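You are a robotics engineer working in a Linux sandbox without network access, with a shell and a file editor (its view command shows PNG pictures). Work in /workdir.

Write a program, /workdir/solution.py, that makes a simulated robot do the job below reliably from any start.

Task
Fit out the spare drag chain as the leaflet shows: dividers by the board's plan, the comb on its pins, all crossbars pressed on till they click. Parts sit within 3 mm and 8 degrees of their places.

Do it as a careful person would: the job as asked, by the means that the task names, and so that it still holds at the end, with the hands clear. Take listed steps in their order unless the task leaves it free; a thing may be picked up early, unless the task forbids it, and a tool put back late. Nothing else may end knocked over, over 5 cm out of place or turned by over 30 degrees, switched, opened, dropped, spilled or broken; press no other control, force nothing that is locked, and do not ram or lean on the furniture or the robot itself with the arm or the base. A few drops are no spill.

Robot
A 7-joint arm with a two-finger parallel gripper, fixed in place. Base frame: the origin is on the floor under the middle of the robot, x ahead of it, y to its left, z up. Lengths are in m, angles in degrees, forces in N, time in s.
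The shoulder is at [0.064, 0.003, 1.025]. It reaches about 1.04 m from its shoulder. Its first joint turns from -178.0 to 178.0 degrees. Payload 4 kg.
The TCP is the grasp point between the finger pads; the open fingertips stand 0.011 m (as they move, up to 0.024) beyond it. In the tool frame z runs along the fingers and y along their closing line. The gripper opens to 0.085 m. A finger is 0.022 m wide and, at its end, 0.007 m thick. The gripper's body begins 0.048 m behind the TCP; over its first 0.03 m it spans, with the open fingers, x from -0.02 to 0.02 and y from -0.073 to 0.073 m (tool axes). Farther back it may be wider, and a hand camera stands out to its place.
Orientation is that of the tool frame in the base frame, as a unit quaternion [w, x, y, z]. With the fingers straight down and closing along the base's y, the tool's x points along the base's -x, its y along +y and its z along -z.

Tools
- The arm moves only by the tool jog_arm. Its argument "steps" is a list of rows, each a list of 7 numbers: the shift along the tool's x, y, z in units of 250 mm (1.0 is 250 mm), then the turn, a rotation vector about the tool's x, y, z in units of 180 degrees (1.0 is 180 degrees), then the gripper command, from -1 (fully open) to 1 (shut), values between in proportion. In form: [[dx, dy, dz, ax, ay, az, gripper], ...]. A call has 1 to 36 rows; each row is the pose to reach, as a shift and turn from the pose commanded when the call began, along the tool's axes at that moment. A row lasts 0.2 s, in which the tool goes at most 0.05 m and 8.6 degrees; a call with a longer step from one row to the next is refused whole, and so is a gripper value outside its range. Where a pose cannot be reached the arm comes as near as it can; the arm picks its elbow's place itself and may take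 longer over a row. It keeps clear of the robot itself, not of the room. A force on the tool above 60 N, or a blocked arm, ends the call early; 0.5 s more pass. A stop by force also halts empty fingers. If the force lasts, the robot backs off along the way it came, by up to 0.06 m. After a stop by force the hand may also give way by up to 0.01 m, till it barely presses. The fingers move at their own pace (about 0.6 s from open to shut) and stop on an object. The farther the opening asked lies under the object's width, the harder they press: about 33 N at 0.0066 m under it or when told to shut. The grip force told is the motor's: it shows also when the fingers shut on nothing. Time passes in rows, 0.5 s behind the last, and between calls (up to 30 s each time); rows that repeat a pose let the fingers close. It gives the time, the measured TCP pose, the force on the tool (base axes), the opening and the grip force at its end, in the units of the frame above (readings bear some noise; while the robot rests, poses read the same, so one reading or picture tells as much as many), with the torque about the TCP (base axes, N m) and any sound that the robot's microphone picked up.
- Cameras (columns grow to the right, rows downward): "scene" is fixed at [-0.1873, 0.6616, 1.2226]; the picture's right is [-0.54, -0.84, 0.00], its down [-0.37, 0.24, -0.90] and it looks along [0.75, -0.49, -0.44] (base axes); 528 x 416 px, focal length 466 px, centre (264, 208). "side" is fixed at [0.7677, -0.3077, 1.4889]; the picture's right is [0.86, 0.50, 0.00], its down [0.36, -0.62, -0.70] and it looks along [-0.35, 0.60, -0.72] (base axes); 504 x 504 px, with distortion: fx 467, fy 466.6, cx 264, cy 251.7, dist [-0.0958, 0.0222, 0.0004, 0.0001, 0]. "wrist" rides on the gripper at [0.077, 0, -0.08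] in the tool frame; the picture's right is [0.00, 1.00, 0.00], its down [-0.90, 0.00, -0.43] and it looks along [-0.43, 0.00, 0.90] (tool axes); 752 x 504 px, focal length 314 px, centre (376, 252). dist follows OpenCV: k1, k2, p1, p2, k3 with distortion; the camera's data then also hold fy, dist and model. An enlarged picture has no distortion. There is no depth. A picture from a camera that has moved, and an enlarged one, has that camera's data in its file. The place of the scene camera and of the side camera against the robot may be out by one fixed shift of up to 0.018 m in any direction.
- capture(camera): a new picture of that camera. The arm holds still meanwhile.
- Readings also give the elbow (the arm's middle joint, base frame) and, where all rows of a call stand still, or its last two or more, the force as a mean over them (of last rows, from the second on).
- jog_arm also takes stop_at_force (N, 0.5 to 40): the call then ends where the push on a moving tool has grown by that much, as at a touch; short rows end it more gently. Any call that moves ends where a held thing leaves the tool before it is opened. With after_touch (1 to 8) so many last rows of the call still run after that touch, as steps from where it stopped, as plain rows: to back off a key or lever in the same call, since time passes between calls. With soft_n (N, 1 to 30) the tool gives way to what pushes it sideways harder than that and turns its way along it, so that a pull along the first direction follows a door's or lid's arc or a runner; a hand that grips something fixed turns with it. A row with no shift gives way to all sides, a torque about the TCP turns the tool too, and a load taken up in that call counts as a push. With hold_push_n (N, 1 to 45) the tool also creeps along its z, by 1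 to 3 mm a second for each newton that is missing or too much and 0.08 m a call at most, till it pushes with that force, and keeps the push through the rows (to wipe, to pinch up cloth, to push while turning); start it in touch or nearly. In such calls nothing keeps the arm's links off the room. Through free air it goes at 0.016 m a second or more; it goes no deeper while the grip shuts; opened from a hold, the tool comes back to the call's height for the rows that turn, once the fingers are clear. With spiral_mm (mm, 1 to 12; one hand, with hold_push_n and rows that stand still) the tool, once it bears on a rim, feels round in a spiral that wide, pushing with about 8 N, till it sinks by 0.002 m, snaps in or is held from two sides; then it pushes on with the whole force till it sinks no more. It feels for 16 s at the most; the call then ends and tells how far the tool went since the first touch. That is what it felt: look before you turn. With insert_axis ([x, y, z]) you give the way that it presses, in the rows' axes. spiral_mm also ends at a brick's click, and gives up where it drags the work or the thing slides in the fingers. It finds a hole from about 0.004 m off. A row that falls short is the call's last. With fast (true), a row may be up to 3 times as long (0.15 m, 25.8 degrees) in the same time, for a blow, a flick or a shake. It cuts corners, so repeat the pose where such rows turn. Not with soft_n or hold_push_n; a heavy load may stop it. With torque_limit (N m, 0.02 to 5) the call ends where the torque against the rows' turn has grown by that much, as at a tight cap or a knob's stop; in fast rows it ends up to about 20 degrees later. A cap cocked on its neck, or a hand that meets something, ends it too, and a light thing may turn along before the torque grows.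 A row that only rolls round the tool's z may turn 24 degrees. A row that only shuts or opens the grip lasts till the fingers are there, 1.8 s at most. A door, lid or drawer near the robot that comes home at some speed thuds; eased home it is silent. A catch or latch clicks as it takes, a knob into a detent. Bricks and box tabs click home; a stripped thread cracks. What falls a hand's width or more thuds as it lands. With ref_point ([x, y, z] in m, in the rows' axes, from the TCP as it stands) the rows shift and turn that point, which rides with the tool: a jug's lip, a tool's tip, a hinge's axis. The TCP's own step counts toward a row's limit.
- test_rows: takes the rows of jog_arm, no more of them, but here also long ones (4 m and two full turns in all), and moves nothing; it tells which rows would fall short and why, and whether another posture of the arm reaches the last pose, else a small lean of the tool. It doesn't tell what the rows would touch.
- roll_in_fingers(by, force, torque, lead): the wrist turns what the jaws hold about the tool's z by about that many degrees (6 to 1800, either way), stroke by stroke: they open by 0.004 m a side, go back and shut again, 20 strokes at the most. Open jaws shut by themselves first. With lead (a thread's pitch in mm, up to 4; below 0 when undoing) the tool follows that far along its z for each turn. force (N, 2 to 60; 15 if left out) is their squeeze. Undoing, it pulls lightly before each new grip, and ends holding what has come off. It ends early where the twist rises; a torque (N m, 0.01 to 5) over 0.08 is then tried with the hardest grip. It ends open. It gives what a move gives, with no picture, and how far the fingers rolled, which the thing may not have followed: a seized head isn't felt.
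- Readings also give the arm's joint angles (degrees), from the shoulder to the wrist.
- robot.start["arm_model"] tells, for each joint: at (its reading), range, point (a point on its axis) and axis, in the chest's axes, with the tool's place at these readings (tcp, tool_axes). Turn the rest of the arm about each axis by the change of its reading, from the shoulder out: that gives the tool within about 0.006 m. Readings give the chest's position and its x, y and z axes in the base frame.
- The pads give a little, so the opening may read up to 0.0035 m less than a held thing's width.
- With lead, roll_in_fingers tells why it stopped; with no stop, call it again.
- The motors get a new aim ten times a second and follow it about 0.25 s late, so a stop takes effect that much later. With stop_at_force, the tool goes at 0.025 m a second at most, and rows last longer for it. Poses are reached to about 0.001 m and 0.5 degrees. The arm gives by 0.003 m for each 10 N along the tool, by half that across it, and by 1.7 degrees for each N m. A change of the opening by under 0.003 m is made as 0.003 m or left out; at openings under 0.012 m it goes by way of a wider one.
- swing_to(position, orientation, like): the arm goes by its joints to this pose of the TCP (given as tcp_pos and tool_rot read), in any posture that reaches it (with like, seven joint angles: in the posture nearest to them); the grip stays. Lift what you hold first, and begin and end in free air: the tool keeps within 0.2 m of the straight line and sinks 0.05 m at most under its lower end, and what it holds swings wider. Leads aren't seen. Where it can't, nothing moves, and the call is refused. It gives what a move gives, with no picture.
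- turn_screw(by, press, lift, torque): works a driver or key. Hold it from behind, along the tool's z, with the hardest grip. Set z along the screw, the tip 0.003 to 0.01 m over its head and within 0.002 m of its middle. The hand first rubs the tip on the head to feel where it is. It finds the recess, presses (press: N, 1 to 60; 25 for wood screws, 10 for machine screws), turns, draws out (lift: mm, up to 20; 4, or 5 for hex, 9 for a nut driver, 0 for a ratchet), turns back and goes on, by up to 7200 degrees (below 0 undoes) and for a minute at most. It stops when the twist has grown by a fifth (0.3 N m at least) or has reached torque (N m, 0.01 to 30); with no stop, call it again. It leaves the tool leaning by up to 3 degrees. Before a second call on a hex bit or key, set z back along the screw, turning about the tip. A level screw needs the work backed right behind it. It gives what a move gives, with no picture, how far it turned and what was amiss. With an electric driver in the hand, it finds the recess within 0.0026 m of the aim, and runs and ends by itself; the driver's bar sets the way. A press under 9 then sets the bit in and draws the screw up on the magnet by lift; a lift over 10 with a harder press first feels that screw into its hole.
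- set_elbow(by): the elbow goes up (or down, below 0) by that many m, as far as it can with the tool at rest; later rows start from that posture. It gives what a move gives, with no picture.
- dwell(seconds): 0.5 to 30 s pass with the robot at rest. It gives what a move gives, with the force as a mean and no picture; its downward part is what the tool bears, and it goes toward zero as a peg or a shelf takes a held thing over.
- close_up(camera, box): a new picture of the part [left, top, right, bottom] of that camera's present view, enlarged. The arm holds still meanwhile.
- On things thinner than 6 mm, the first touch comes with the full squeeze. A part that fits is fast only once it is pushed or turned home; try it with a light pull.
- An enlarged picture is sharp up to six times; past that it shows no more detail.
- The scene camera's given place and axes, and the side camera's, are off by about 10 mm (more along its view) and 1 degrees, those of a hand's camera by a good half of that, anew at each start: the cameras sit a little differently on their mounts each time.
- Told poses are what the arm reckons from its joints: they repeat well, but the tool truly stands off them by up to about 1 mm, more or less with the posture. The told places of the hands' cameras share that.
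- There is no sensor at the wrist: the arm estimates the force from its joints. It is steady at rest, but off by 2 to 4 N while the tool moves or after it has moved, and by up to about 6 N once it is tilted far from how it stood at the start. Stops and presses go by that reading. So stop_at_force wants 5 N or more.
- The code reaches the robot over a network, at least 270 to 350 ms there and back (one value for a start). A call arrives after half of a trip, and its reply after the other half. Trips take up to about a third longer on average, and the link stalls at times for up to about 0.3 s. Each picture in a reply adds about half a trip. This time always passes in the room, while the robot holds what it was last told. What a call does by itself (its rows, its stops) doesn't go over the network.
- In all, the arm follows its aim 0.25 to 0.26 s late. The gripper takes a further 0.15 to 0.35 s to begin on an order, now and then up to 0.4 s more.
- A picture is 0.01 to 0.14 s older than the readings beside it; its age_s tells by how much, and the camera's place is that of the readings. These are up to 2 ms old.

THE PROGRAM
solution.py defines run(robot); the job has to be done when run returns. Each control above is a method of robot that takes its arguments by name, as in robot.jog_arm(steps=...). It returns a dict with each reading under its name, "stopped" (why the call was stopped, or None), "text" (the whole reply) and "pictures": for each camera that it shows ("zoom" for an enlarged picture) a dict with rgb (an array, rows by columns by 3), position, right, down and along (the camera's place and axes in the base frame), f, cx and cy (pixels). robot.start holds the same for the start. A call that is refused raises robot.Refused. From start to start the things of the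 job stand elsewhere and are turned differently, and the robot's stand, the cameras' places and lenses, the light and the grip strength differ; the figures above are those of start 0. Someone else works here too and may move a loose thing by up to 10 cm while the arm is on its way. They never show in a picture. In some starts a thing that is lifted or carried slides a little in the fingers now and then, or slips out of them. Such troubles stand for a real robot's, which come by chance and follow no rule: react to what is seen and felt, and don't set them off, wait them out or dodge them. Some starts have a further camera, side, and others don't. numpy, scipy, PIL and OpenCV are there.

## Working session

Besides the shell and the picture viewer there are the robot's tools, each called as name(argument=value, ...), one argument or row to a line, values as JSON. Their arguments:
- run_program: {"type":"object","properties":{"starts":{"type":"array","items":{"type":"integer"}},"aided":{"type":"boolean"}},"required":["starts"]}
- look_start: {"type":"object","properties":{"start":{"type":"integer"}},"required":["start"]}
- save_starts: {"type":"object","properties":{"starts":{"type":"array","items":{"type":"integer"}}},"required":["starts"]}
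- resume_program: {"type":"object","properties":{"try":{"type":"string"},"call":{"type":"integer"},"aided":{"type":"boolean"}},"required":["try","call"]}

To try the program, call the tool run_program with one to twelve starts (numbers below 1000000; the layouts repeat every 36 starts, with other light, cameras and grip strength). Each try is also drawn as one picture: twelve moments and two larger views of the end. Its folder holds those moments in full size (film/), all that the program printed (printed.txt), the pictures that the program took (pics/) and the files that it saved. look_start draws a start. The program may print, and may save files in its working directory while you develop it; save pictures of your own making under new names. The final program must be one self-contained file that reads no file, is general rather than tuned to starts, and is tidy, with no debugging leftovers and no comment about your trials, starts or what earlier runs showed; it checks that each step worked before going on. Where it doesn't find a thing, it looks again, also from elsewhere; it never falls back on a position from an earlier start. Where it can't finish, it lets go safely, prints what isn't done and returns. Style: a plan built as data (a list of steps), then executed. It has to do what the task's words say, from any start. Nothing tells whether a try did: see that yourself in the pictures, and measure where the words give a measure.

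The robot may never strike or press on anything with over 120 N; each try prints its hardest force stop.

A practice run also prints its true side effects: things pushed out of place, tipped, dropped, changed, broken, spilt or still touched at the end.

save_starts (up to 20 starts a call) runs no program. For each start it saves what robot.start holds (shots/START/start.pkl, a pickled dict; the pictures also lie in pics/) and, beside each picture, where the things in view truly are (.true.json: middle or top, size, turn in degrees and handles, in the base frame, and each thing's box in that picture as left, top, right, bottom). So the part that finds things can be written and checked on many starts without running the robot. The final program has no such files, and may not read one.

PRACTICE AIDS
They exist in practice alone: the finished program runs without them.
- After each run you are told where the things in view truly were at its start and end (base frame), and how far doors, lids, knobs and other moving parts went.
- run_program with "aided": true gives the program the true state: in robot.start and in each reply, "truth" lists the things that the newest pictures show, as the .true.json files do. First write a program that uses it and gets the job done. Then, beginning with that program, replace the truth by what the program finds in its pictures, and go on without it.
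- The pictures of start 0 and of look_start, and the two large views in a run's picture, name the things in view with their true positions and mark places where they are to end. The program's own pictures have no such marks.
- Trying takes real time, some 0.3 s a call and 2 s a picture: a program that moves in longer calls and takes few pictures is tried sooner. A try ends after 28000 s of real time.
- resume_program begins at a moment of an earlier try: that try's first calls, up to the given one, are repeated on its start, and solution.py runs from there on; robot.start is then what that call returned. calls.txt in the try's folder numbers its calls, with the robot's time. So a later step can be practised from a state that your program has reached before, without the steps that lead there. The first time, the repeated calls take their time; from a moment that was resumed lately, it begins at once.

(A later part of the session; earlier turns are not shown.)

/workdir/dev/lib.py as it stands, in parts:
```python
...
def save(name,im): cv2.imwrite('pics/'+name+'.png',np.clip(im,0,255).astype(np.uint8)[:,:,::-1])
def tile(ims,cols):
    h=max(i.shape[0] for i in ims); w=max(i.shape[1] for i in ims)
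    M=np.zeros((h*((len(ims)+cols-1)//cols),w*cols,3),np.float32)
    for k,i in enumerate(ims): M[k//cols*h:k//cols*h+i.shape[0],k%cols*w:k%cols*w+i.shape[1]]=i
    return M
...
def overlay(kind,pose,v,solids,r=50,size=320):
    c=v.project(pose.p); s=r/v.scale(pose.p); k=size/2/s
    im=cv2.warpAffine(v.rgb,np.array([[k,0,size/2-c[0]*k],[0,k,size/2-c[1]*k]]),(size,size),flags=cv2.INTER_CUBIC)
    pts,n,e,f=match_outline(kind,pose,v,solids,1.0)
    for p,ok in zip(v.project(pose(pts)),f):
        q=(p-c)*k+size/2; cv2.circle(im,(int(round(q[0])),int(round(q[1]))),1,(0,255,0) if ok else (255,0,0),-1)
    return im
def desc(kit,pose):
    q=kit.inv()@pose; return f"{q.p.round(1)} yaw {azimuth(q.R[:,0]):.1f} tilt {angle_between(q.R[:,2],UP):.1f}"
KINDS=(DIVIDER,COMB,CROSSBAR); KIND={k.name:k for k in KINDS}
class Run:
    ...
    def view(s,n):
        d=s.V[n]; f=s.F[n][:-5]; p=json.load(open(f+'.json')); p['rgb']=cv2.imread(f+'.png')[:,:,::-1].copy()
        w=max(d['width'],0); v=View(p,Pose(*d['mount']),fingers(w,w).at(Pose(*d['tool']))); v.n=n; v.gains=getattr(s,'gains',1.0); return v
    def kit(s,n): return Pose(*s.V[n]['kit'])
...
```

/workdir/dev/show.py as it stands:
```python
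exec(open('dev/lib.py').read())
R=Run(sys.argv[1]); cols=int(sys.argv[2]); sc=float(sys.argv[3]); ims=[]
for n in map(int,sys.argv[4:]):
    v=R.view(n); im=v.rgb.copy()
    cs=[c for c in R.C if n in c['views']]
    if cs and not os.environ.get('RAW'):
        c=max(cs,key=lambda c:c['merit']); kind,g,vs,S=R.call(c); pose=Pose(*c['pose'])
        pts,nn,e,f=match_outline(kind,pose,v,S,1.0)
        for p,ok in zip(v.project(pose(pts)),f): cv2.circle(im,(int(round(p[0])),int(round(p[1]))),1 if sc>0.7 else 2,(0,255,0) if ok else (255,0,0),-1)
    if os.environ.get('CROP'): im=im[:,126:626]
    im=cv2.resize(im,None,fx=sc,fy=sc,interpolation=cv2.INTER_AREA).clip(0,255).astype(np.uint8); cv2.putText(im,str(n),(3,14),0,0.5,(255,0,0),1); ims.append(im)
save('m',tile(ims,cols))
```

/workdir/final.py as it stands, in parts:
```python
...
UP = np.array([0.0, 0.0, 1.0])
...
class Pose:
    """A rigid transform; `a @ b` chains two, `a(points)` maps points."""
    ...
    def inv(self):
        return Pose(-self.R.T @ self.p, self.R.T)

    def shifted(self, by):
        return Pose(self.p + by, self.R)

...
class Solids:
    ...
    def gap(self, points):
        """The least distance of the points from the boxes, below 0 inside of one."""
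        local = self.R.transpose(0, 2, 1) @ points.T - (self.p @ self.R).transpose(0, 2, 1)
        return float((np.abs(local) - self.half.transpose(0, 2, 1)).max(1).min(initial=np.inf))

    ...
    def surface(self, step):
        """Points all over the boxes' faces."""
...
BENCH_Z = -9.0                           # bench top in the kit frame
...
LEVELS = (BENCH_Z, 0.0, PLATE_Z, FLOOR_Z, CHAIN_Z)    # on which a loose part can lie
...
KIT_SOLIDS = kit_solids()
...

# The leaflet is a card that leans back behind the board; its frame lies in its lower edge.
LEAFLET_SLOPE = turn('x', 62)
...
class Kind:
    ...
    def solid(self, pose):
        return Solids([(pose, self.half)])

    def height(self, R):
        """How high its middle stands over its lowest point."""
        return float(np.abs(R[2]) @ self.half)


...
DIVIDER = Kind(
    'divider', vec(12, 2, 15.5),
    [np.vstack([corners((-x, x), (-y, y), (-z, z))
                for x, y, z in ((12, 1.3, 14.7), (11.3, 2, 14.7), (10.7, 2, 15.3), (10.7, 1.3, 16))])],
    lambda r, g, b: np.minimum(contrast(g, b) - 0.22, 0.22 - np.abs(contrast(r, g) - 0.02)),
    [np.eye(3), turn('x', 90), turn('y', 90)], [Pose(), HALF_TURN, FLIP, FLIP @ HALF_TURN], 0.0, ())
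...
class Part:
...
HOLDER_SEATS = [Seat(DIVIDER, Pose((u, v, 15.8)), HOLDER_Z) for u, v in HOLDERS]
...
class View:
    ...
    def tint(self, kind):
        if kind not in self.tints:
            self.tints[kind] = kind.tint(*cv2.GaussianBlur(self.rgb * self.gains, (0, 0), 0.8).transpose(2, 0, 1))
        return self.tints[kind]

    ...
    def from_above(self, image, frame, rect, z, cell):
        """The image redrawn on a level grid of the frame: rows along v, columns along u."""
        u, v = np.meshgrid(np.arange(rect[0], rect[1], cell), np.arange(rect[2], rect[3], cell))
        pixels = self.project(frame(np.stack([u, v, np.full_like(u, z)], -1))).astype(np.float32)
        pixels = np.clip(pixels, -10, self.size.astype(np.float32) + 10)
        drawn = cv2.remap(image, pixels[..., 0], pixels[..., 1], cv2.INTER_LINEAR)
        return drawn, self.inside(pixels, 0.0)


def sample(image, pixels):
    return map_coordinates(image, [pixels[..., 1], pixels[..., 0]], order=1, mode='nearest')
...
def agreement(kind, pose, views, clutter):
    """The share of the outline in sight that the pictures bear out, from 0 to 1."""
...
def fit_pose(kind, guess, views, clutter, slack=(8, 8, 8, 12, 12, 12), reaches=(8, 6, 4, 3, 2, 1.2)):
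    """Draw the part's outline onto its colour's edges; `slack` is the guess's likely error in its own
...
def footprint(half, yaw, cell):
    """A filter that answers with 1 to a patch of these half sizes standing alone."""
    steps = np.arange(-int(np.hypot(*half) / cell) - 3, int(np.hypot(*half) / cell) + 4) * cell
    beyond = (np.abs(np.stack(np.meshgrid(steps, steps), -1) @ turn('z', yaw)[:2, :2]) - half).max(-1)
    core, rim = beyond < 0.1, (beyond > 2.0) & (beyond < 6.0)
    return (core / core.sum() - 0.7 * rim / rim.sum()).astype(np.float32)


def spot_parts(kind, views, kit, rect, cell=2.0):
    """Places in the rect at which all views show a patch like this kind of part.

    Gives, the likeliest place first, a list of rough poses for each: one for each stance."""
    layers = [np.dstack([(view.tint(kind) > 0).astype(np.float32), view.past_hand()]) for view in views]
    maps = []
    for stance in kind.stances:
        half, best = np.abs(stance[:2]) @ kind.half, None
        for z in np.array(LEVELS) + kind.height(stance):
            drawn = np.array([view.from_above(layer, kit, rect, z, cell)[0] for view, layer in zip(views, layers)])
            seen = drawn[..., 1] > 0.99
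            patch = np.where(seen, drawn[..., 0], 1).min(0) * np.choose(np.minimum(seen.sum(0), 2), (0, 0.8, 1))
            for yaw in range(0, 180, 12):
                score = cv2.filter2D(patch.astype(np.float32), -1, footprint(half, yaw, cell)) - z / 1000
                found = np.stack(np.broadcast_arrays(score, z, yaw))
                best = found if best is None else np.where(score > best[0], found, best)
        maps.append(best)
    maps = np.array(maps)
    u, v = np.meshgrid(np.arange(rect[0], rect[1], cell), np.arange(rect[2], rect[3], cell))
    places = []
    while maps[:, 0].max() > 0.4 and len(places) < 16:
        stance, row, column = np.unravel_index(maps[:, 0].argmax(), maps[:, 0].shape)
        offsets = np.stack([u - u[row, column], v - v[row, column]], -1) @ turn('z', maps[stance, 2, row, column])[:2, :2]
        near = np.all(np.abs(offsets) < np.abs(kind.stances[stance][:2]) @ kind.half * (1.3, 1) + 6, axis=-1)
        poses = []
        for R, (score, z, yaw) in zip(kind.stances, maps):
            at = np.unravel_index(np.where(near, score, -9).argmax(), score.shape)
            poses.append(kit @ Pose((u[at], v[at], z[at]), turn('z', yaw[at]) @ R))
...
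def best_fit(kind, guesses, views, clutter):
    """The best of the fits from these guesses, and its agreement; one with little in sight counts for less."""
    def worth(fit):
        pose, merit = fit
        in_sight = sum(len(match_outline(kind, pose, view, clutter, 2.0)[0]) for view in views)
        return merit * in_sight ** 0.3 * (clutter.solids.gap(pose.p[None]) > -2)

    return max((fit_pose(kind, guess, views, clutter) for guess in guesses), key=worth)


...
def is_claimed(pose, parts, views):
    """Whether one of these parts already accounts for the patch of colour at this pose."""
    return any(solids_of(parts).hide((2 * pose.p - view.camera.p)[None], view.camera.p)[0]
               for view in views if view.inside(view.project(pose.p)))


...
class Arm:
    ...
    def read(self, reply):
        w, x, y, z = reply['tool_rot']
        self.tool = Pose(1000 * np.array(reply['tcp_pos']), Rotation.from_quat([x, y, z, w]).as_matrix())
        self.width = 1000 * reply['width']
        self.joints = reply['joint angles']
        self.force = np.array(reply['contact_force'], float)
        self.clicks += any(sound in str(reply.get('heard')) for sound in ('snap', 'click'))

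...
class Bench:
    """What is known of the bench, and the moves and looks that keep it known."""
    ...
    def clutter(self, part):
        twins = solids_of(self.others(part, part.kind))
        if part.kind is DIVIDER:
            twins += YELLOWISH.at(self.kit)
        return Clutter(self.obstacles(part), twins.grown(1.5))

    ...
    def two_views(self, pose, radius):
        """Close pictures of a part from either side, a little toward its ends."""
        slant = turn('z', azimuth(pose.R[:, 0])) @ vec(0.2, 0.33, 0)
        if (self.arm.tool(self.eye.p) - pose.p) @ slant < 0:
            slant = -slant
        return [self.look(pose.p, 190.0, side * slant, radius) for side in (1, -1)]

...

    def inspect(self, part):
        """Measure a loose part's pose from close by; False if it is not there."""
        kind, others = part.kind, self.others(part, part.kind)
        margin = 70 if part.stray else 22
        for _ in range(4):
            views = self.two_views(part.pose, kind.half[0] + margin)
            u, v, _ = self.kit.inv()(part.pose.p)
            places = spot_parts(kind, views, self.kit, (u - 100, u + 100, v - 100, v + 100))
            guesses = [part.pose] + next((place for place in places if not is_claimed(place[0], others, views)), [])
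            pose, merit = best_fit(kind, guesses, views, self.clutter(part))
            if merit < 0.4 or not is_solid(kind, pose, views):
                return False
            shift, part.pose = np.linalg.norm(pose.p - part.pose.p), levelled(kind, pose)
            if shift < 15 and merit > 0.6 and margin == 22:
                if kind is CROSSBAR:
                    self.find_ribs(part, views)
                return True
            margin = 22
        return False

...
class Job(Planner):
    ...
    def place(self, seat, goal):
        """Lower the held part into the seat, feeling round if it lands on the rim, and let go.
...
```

View /workdir/pics/m.png

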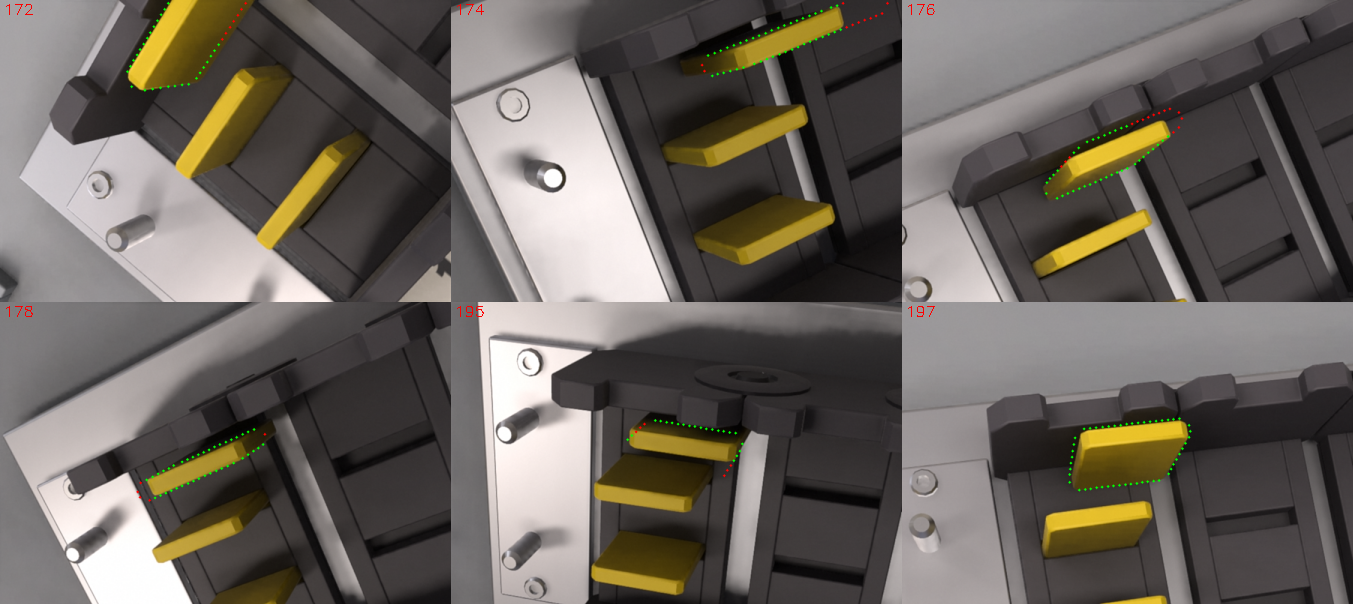

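```bash
cd /workdir; awk '$1>=295 && $1<=303 || $1>=315 && $1<=322' runs/027_start7/joints.txt; grep -n 'shut\|TROUBLE\|grasp cost' runs/027_start7/log.txt | sed -n '18,40p' | cut -c1-170; sed -n '296,303p' runs/027_start7/calls.txt | cut -c1-300; grep labels runs/027_start7/log.txt | head -3; awk -F'[][ ]' '$2>=24 && $2<=34' runs/027_start3/log.txt | cut -c1-200
```

```text
295 jog_arm [ 77  45  29  94 -27  49  93] [0.32 0.43 0.8 ] [0.13 0.29 1.32]
297 jog_arm [ 76  47  28  94 -28  46  94] [0.32 0.43 0.78] [0.14 0.3  1.31]
298 jog_arm [ 76  46  28  95 -28  45  94] [0.32 0.43 0.78] [0.14 0.3  1.31]
299 jog_arm [ 76  47  28  94 -28  46  94] [0.32 0.43 0.78] [0.14 0.3  1.31]
300 jog_arm [ 75  47  27  95 -29  44  94] [0.32 0.43 0.78] [0.14 0.3  1.31]
301 jog_arm [ 76  47  29  95 -30  45  96] [0.32 0.43 0.78] [0.14 0.3  1.31]
302 jog_arm [ 76  47  29  95 -30  45  96] [0.32 0.43 0.78] [0.14 0.3  1.31]
303 jog_arm [ 78  45  30  94 -28  48  93] [0.32 0.43 0.8 ] [0.13 0.29 1.32]
316 jog_arm [ 95  61  66  96 -61  67 -62] [0.32 0.43 0.78] [0.04 0.37 1.22]
317 jog_arm [ 95  61  66  96 -61  66 -63] [0.32 0.43 0.78] [0.04 0.37 1.22]
318 jog_arm [ 94  61  66  95 -61  67 -62] [0.32 0.43 0.78] [0.04 0.37 1.22]
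319 jog_arm [ 94  62  66  95 -62  66 -62] [0.32 0.43 0.77] [0.04 0.38 1.22]
320 jog_arm [ 94  62  65  95 -62  66 -62] [0.32 0.43 0.77] [0.04 0.38 1.22]
321 jog_arm [ 94  62  65  95 -62  66 -62] [0.32 0.43 0.77] [0.04 0.37 1.22]
322 jog_arm [ 95  60  67  95 -59  68 -64] [0.32 0.43 0.8 ] [0.04 0.37 1.23]
61:[154 351s]     grasp cost 3.0 w 24.0/40 pad 84 lean 5/5 head -106/-5 strain 0.0/0.0 to [-109.1   51.    29.7] yaw -0.0 pitch 0.0 roll 0.0 cpu 0.5
63:[163 372s]     shut 24.2 [ 39.3 -84.   10.6] yaw -32.8 pitch 4.8 roll -179.8
70:[181 406s]     grasp cost 0.0 w 4.0/20 pad 462 lean 0/0 head 72/95 strain 0.0/0.0 to [-21.8  51.   29.7] yaw -0.0 pitch 0.0 roll 0.0 cpu 0.2
72:[189 423s]     shut 3.9 [-214.4    4.7    9.7] yaw -179.8 pitch -0.0 roll -179.9
79:[207 453s]     grasp cost 0.0 w 4.0/20 pad 462 lean 0/0 head 61/101 strain 0.0/0.0 to [21.8 29.  29.7] yaw -0.0 pitch 0.0 roll 0.0 cpu 0.2
81:[215 468s]     shut 3.9 [-265.3  -79.8   10.3] yaw 179.7 pitch 0.0 roll 179.9
88:[231 496s]     grasp cost 0.1 w 4.0/20 pad 462 lean 0/0 head 68/110 strain 0.1/0.0 to [109.1  29.   29.7] yaw -0.0 pitch 0.0 roll 0.0 cpu 0.2
90:[238 510s]     shut 3.9 [-214.7  -80.    11.1] yaw 179.8 pitch 0.0 roll 179.9
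98:[259 548s]     grasp cost 29.4 w 31.0/47 pad 44 lean 5/5 head 77/-15 strain 0.0/0.0 to [-215.   90.    9.] yaw 90.0 pitch 0.0 roll 90.0 cpu 12.5
100:[266 574s]     shut 0.0 [-185.5   52.8    4.7] yaw -179.3 pitch -1.8 roll -175.2
101:[268 578s] TROUBLE the fingers did not get hold of the divider
104:[278 599s]     grasp cost 32.4 w 31.0/47 pad 66 lean 0/0 head 70/-28 strain 0.0/0.0 to [-265.  -80.    9.] yaw 90.0 pitch 0.0 roll 90.0 cpu 12.9
111:[294 644s]     grasp cost 26.4 w 31.0/47 pad 66 lean 0/0 head 70/-28 strain 0.0/0.0 to [-265.  -80.    9.] yaw 90.0 pitch 0.0 roll 90.0 cpu 13.4
113:[301 676s]     shut 0.0 [-189.3   40.7    4.1] yaw 174.5 pitch 0.3 roll 179.9
114:[303 680s] TROUBLE the fingers did not get hold of the divider
117:[313 698s]     grasp cost 26.4 w 31.0/47 pad 66 lean 0/0 head -110/-28 strain 0.0/0.0 to [-265.  -80.    9.] yaw -90.0 pitch -0.0 roll 90.0 cpu 12.8
119:[321 726s]     shut 30.8 [-189.    41.4    1.6] yaw -6.1 pitch 0.0 roll 179.6
124:[333 750s]     grasp cost 12.8 w 24.0/40 pad 75 lean 50/40 head 64/-21 strain 0.0/0.0 to [-215.   -80.    15.8] yaw -180.0 pitch 0.0 roll -180.0 cpu 13.3
126:[342 781s]     shut 24.2 [-266.   -80.     9.1] yaw 179.7 pitch 50.0 roll -179.8
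150:[390 853s]     grasp cost 2.9 w 24.0/40 pad 84 lean 0/0 head -21/20 strain 0.1/0.0 to [109.1  51.   29.7] yaw -0.0 pitch 0.0 roll 0.0 cpu 1.1
152:[398 869s]     shut 24.2 [-214.2  -80.1   10.2] yaw 90.6 pitch 0.0 roll 179.7
155:[400 872s] TROUBLE a divider slipped out of the fingers
158:[410 892s]     grasp cost 19.6 w 24.0/40 pad 104 lean 0/0 head 66/62 strain 0.1/0.0 to [-265.  -80.    9.] yaw 90.0 pitch 0.0 roll 90.0 cpu 13.6
296 664.8 s close_up
297 666.3 s jog_arm
298 667.5 s jog_arm
299 668.8 s jog_arm
300 670.2 s jog_arm
301 676.4 s jog_arm
302 679.0 s jog_arm
303 680.5 s jog_arm
[11 38s] labels [423.5 268.8 749. ] -44.84 [ 5.4 -2.5 -2.7] [-0.26  0.1  -0.1 ] [0.78 1.   0.98 1.  ]
[20 61s] labels [423.5 268.8 748.7] -44.94 [ 6.  -3.1 -2.2] [-0.37 -0.06 -0.04] [0.78 1.   0.98 1.   0.84 0.99 0.95 0.94]
[40 109s] labels [423.5 268.3 748.7] -44.92 [ 6.  -3.1 -2.2] [-0.45 -0.1  -0.05] [0.99]
[25 69s] inspect True divider [-265.    89.8   16.3] yaw 0.1 pitch 0.0 roll 0.0 [0.98 0.98 0.23 0.64]  |true-est [-0.4 -0.2 -0.3] yaw 0 tilt 0
[25 69s]     grasp cost 2.1 w 4.0/20 pad 423 lean 20/20 head 71/82 strain 0.5/0.0 to [-109.1   29.    29.7] yaw 0.0 pitch 0.0 roll 0.0 cpu 0.2
[27 76s]     pick divider [-0.4 -0.1  0. ] [ 0.  -0.  -0.1] merit 0.86  |true-est [ 0.  -0.  -0.3] yaw 0 tilt 0
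[31 83s]     shut 11.2 [-267.3   89.9   11.4] yaw -179.4 pitch 19.8 roll -180.0
[33 87s] TROUBLE the fingers did not get hold of the divider
```

```bash
cd /workdir; cat > dev/flat.py <<'E'
import glob,re
for f in sorted(glob.glob('runs/02[3-9]*/log.txt')+glob.glob('runs/0[3-9]*/log.txt')):
    ins=g=None
    for l in open(f):
        if 'inspect True divider' in l: ins=l
        elif 'inspect' in l: ins=None
        if 'grasp cost' in l: g=l
        if 'shut' in l and ins and g:
            m=re.search(r'\[([-\d. ]+)\] yaw (\S+) pitch (\S+) roll (\S+)',ins[12:]); p=list(map(float,m[1].split()))
            if abs(abs(float(m[4]))-90)<25 and abs(float(m[3]))<40 and not (abs(p[2]-10)<2 and p[0]<-200):
                print(f[5:17],np:=p,m[3],m[4],re.search(r'true-est \[(.*?)\]',ins)[1].split()[-1] if 'true-est' in ins else '',re.search(r'w \S+ pad \d+ lean \d+',g)[0],re.sub(r'\s+',' ',l[l.index('shut'):])[:32])
E
python3 dev/flat.py
```

```text
024_start17/ [-178.6, 27.5, 4.6] -9.8 91.9 -1.5 w 31.0/36 pad 45 lean 2 shut 0.0 [-179.5 28. 4.9] yaw -1
024_start17/ [-178.6, 24.8, 4.2] -9.4 91.3 -1.1 w 31.0/36 pad 9 lean 29 shut 30.8 [-180. 25.5 7.8] yaw 1
024_start9/l [-204.8, -105.7, 3.4] -0.0 90.0 -0.8 w 24.0/40 pad 52 lean 0 shut 23.9 [-195.3 -115.8 1.3] ya
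026_start3/l [-82.6, 39.9, 22.7] 0.0 90.0 -1. w 24.0/33 pad 7 lean 29 shut 24.1 [-85.4 38.4 26.5] yaw 
027_start3/l [-189.5, -94.9, 7.2] 17.9 87.7 -0.3 w 31.0/47 pad 45 lean 8 shut 30.9 [-189.3 -95.1 7.1] yaw
027_start3/l [-61.8, 39.4, 24.9] 0.0 90.0 -1.9 w 24.0/40 pad 88 lean 0 shut 24.1 [-62.3 39.4 21.5] yaw 
027_start5/l [-107.0, 54.5, 22.9] 0.0 90.0 -0.7 w 24.0/40 pad 66 lean 0 shut 24.0 [-106.9 54.8 21.2] yaw
027_start6/l [-173.6, 35.7, 8.6] 33.8 86.8 -0.3 w 31.0/40 pad 12 lean 19 shut 30.8 [-173.1 35.8 11. ] yaw
027_start7/l [-198.9, 46.0, 4.5] -0.0 90.0 -2.1 w 24.0/33 pad 88 lean 0 shut 24.2 [-198.1 46.7 0.6] yaw 
027_start7/l [-186.0, 51.2, 3.7] 0.0 90.0 -1.4 w 31.0/47 pad 66 lean 0 shut 0.0 [-185.3 52.5 4.2] yaw 0
027_start7/l [-185.9, 51.2, 4.4] -6.5 95.3 -2. w 31.0/47 pad 44 lean 5 shut 0.0 [-185.5 52.8 4.7] yaw -
027_start7/l [-189.1, 41.6, 3.9] -0.0 90.0 -1.6 w 31.0/47 pad 66 lean 0 shut 0.0 [-189.3 40.7 4.1] yaw 1
027_start7/l [-189.2, 41.6, 4.0] -0.0 90.0 -1.7 w 31.0/47 pad 66 lean 0 shut 30.8 [-189. 41.4 1.6] yaw -
027_start7/l [-177.6, -53.7, 3.8] -0.0 90.0 -1.4 w 24.0/40 pad 104 lean 0 shut 24.2 [-177.2 -53.6 0.7] yaw
```

```bash
cd /workdir; awk -F'[][ ]' '$2>=220' runs/027_start1/log.txt | cut -c1-150 | head -12; RAW=1 python3 dev/show.py 027_start1 2 0.9 224 226 230 232 2>&1 | tail -1
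```

```text
[220 426s]     shut 0.0 [ 67.4  36.1 112. ] yaw 89.9 pitch 0.1 roll 180.0
[220 426s] FORCED DROP row 7 of 16 [ 67.4  36.1 135.5] yaw 89.9 pitch 0.1 roll 180.0
[220 426s] TROUBLE a divider slipped out of the fingers
[222 429s] labels [459.4 304.5 749.6] -45.01 [4.  2.4 7.4] [-0.07  0.16  0.18] [0.99]
[226 438s] inspect False divider [67.4 36.1 12. ] yaw -0.1 pitch 0.0 roll 0.1 [0. 0. 0. 0.]  |true-est [43.1 -7.4 16.5] yaw 0 tilt 0
[228 442s] labels [459.4 304.4 749.3] -45.01 [4.  2.4 7.4] [-0.09  0.15  0.18] [0.99]
[238 469s] labels [459.5 304.6 749.7] -45.02 [4.  2.4 7.5] [0.05 0.28 0.21] [0.94]
[248 492s] labels [459.7 304.6 749.4] -45.01 [4.  2.4 7.4] [0.03 0.29 0.21] [0.93]
[258 514s] labels [459.4 304.5 749.5] -45.01 [3.9 2.4 7.4] [0.02 0.28 0.21] [0.93]
[266 530s] TROUBLE no loose divider is to be seen
[267 535s] end cpu 45
```

View /workdir/pics/m.png

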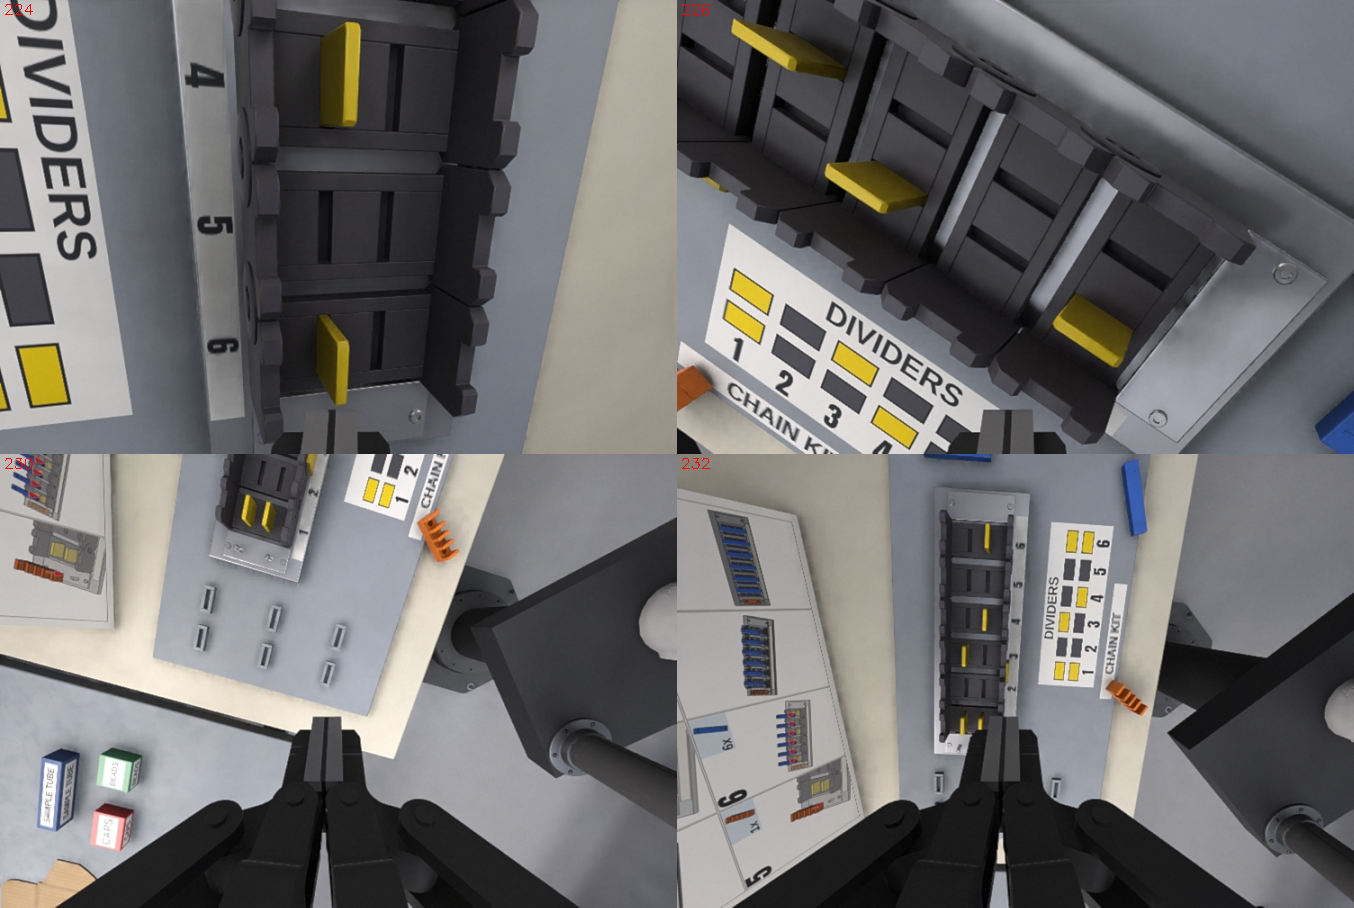

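```bash
cd /workdir; cp -r src /tmp/src_a; cat > dev/sub.py <<'E'
def sub(f,a,b,n=1):
    import glob
    f=glob.glob(f'/workdir/src/{f}_*.py')[0] if len(f)==1 else f
    s=open(f).read(); assert s.count(a)>=1,(f,a); open(f,'w').write(s.replace(a,b,n))
E
python3 - <<'E'
exec(open('dev/sub.py').read())
sub('b','''# The leaflet is a card''','''
def ground_at(u, v):
    """The height of the bare kit's top, or of the bench, at these places."""
    ground = np.full(u.shape, BENCH_Z)
    for pose, half in KIT_SOLIDS.boxes:
        over = (np.abs(u - pose.p[0]) <= half[0]) & (np.abs(v - pose.p[1]) <= half[1])
        ground[over] = np.maximum(ground[over], pose.p[2] + half[2])
    return ground


# The leaflet is a card''')
sub('e','''    maps = []
    for stance in kind.stances:
        half, best = np.abs(stance[:2]) @ kind.half, None
        for z in np.array(LEVELS) + kind.height(stance):
''','''    u, v = np.meshgrid(np.arange(rect[0], rect[1], cell), np.arange(rect[2], rect[3], cell))
    ground, span, maps = ground_at(u, v), np.ones((int(2 * kind.half.max() / cell) + 1,) * 2), []
    for stance in kind.stances:
        half, best = np.abs(stance[:2]) @ kind.half, None
        for level in LEVELS:
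            z = level + kind.height(stance)
            can_rest = cv2.dilate((np.abs(ground - level) < 7).astype(np.uint8), span) * (ground < z + 2)
''')
sub('e','''footprint(half, yaw, cell)) - z / 1000''','''footprint(half, yaw, cell)) * can_rest - z / 1000''')
sub('e','''    u, v = np.meshgrid(np.arange(rect[0], rect[1], cell), np.arange(rect[2], rect[3], cell))
    places = []''','''    places = []''')
sub('h','''    def inspect(self, part):
        """Measure a loose part's pose from close by; False if it is not there."""
        kind, others = part.kind, self.others(part, part.kind)
        margin = 70 if part.stray else 22
        for _ in range(4):
            views = self.two_views(part.pose, kind.half[0] + margin)
            u, v, _ = self.kit.inv()(part.pose.p)
            places = spot_parts(kind, views, self.kit, (u - 100, u + 100, v - 100, v + 100))
            guesses = [part.pose] + next((place for place in places if not is_claimed(place[0], others, views)), [])
            pose, merit = best_fit(kind, guesses, views, self.clutter(part))
''','''    def measure(self, part, views):
        """The best fit near where the part is thought to be. A stray may be hidden in one of the views."""
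        u, v, _ = self.kit.inv()(part.pose.p)
        others, guesses = self.others(part, part.kind), [part.pose]
        for some in [views] + [[view] for view in views if part.stray]:
            places = spot_parts(part.kind, some, self.kit, (u - 100, u + 100, v - 100, v + 100))
            guesses += next((place for place in places if not is_claimed(place[0], others, some)), [])
        return best_fit(part.kind, guesses, views, self.clutter(part))

    def inspect(self, part):
        """Measure a loose part's pose from close by; False if it is not there."""
        kind, margin = part.kind, 70 if part.stray else 22
        for _ in range(4):
            views = self.two_views(part.pose, kind.half[0] + margin)
            pose, merit = self.measure(part, views)
''')
E
cat > dev/t22.py <<'E'
# replay stray inspections
exec(open('dev/lib.py').read())
import re
def cases(name):
    R=Run(name); seen=set()
    for c in R.C:
        if c['by']!='<genexpr>' and c['by']!='<listcomp>' or len(c['views'])!=2 or tuple(c['views']) in seen: continue
        seen.add(tuple(c['views'])); n=c['views'][1]; kit=R.kit(n); kind=KIND[c['kind']]
        j=Bench.__new__(Bench); j.kit=kit; j.fitted={}; j.held=None; j.loose=[]
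        for p,h in c['solids'][len(KIT_SOLIDS.boxes):]:
            j.loose.append(Part([k for k in KINDS if np.allclose(k.half,h)][0],Pose(*p)))
        part=Part(kind,Pose(*c['guess']),stray=True)
        T=[t for m in c['views'] for t in R.V[m]['truth'] if kind.name in t['name'] and min([np.linalg.norm(1000*np.array(t['centre'])-o.pose.p) for o in j.loose if o.kind is kind]+[99])>7]
        if not T: continue
        t=min(T,key=lambda t:np.linalg.norm(1000*np.array(t['centre'])-part.pose.p)); tp=1000*np.array(t['centre']); q=kit.inv()(tp)
        if kind is DIVIDER and min(np.linalg.norm(q-s.pose.p) for s in HOLDER_SEATS)<3 or kind is not DIVIDER and t['tilt']<20 and q[2]<15: continue
        old=max([d for d in R.C if d['views']==c['views']],key=lambda d:d['merit'])
        yield R,c,j,part,tp,q,t,old
if __name__=='__main__':
  for name in sys.argv[1:]:
    last=None
    for R,c,j,part,tp,q,t,old in cases(name):
        if last is not None and np.linalg.norm(q-last)<1.5:
            k+=1
            if k>int(os.environ.get('K',3)): continue
        else: k=0
        last=q
        t0=time.time(); pose,m=j.measure(part,[R.view(n) for n in c['views']])
        e,eo=np.linalg.norm(pose.p-tp),np.linalg.norm(old['pose'][0]-tp)
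        if e>2.8 or eo>2.8 or m<0.6: print(name,c['views'],part.kind.name,q.round(),t['tilt'],f'off {np.linalg.norm((part.pose.p-tp)[:2]):.0f} old {eo:.1f}/{old["merit"]:.2f} new {e:.1f}/{m:.2f}',((tp-pose.p)@j.kit.R).round() if 2.8<e<30 else '',flush=True)
E
export OMP_NUM_THREADS=1; (python3 dev/t22.py 027_start3 027_start1 027_start2 024_start3 024_start17 023_start3 > /tmp/a.txt 2>&1 &  python3 dev/t22.py 027_start5 027_start6 027_start7 024_start9 024_start7 023_start7 023_start9 > /tmp/b.txt 2>&1; wait); cat /tmp/a.txt /tmp/b.txt
```

```text
027_start3 [168, 170] divider [-99.  66.  36.] 0 off 78 old 37.6/0.96 new 7.7/0.81 [5. 1. 6.]
027_start3 [172, 174] divider [-99.  66.  36.] 0 off 25 old 7.8/0.69 new 2.8/0.73 [-1.  1. -3.]
027_start3 [176, 178] divider [-99.  66.  36.] 0 off 5 old 7.9/0.74 new 8.4/0.74 [ 1. -0. -8.]
027_start3 [191, 193] divider [-99.  66.  36.] 0 off 0 old 12.0/0.82 new 12.0/0.82 [  2.   3. -12.]
027_start3 [255, 257] divider [-85.  54.  23.] 90 off 34 old 36.6/0.00 new 2.4/0.80 
027_start1 [224, 226] divider [-38.  -1.  27.] 0 off 112 old 112.6/0.00 new 112.6/0.00 
027_start2 [163, 165] divider [-110.   18.   34.] 0 off 133 old 134.6/0.00 new 134.6/0.00 
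027_start2 [193, 195] divider [-92.  25.  23.] 90 off 32 old 4.4/0.64 new 4.4/0.64 [-1.  0. -4.]
027_start6 [41, 43] divider [-266.   87.   14.] 13 off 126 old 125.9/0.00 new 125.9/0.00 
027_start6 [77, 79] divider [-174.   36.    7.] 90 off 65 old 3.3/0.65 new 3.3/0.68 [-3.  0. -2.]
027_start6 [285, 287] divider [-28.  17.  34.] 0 off 96 old 98.7/0.00 new 98.7/0.00 
027_start6 [299, 301] divider [-28.  17.  34.] 0 off 1 old 3.2/0.88 new 3.2/0.88 [ 0.  1. -3.]
027_start6 [353, 355] divider [-217.  -60.   14.] 0 off 124 old 173.3/0.11 new 164.5/0.09 
```

```bash
cd /workdir; cat > /tmp/x.py <<'E'
__name__='x'; exec(open('dev/t22.py').read())
ims=[]
for R,c,j,part,tp,q,t,old in cases('027_start3'):
    if c['views'][0] in (176,191):
        vs=[R.view(n) for n in c['views']]; cl=j.clutter(part); g=Pose(tp,j.kit.R)
        p,m=fit_pose(DIVIDER,g,vs,cl); print(c['views'],agreement(DIVIDER,g,vs,cl),m,desc(j.kit,p))
        p2,m2=j.measure(part,vs); print(m2,desc(j.kit,p2))
        for v in vs:
            ims+= [overlay(DIVIDER,g,v,cl,30),overlay(DIVIDER,p2,v,cl,30)]
            import copy; w=copy.copy(v); w.rgb=np.dstack([(v.tint(DIVIDER)>0)*200.]*3).astype(np.float32); ims+=[overlay(DIVIDER,g,w,cl,30)]
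save('m',tile(ims,6)[::,::])
E
python3 /tmp/x.py
```

```text
[176, 178] 0.5583208475538082 0.7388837638685549 [-99.6  66.8  43.8] yaw -0.2 tilt 5.4
0.7409592165797143 [-100.1   66.8   44.3] yaw -0.1 tilt 2.8
[191, 193] 0.5370965063144055 0.7685395706238561 [-100.7   63.9   46.1] yaw -0.9 tilt 1.0
0.8178693852404971 [-100.9   63.5   47.5] yaw -0.6 tilt 1.0
```

View /workdir/pics/m.png

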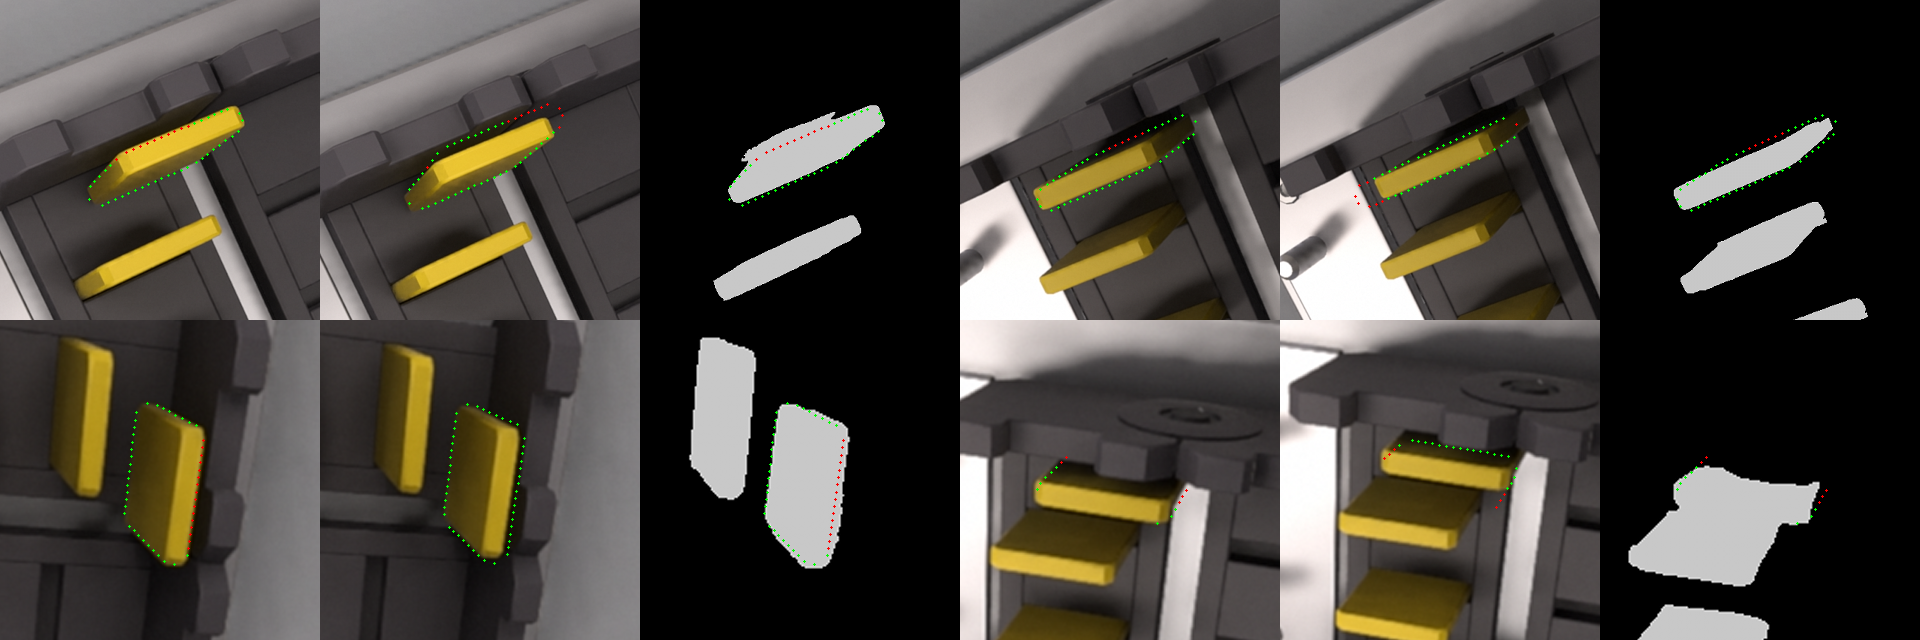

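```bash
cd /workdir; python3 - <<'E'
exec(open('dev/sub.py').read())
sub('e','''    return max((fit_pose(kind, guess, views, clutter) for guess in guesses), key=worth)
''','''    fits = [fit_pose(kind, guess, views, clutter) for guess in guesses]
    return grounded(kind, max(fits, key=worth), views, clutter)


def grounded(kind, fit, views, clutter):
    """Nothing floats: a fit that does is let down till it touches, and made again at that height."""
    pose, merit = fit
    skin = kind.solid(pose).surface(3.0)
    drop = next((drop for drop in np.arange(0, 16, 0.5) if clutter.solids.gap(skin - drop * UP) < 0.3), 0)
    if drop < 3:
        return fit
    slack = (*np.where(np.abs(pose.R[2]) > 0.8, 0.05, 3.0), 3, 3, 3)
    lower = fit_pose(kind, pose.shifted(-drop * UP), views, clutter, slack, (4, 3, 2, 1.2))
    return (lower[0], merit) if lower[1] > 0.6 * merit else fit
''')
E
export OMP_NUM_THREADS=1; (python3 dev/t22.py 027_start3 027_start1 027_start2 024_start3 024_start17 023_start3 > /tmp/a.txt 2>&1 &  python3 dev/t22.py 027_start5 027_start6 027_start7 024_start9 024_start7 023_start7 023_start9 > /tmp/b.txt 2>&1; wait); cat /tmp/a.txt /tmp/b.txt
```

```text
027_start3 [168, 170] divider [-99.  66.  36.] 0 off 78 old 37.6/0.96 new 7.7/0.81 [5. 1. 6.]
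027_start3 [172, 174] divider [-99.  66.  36.] 0 off 25 old 7.8/0.69 new 2.8/0.73 [-1.  1. -3.]
027_start3 [176, 178] divider [-99.  66.  36.] 0 off 5 old 7.9/0.74 new 0.5/0.74 
027_start3 [191, 193] divider [-99.  66.  36.] 0 off 0 old 12.0/0.82 new 0.7/0.82 
027_start3 [255, 257] divider [-85.  54.  23.] 90 off 34 old 36.6/0.00 new 2.4/0.80 
027_start1 [224, 226] divider [-38.  -1.  27.] 0 off 112 old 112.6/0.00 new 112.6/0.00 
027_start2 [163, 165] divider [-110.   18.   34.] 0 off 133 old 134.6/0.00 new 134.6/0.00 
027_start2 [193, 195] divider [-92.  25.  23.] 90 off 32 old 4.4/0.64 new 4.4/0.64 [-1.  0. -4.]
027_start6 [41, 43] divider [-266.   87.   14.] 13 off 126 old 125.9/0.00 new 125.9/0.00 
027_start6 [77, 79] divider [-174.   36.    7.] 90 off 65 old 3.3/0.65 new 3.3/0.68 [-3.  0. -2.]
027_start6 [285, 287] divider [-28.  17.  34.] 0 off 96 old 98.7/0.00 new 98.7/0.00 
027_start6 [299, 301] divider [-28.  17.  34.] 0 off 1 old 3.2/0.88 new 3.2/0.88 [ 0.  1. -3.]
027_start6 [353, 355] divider [-217.  -60.   14.] 0 off 124 old 173.3/0.11 new 164.5/0.09 
```

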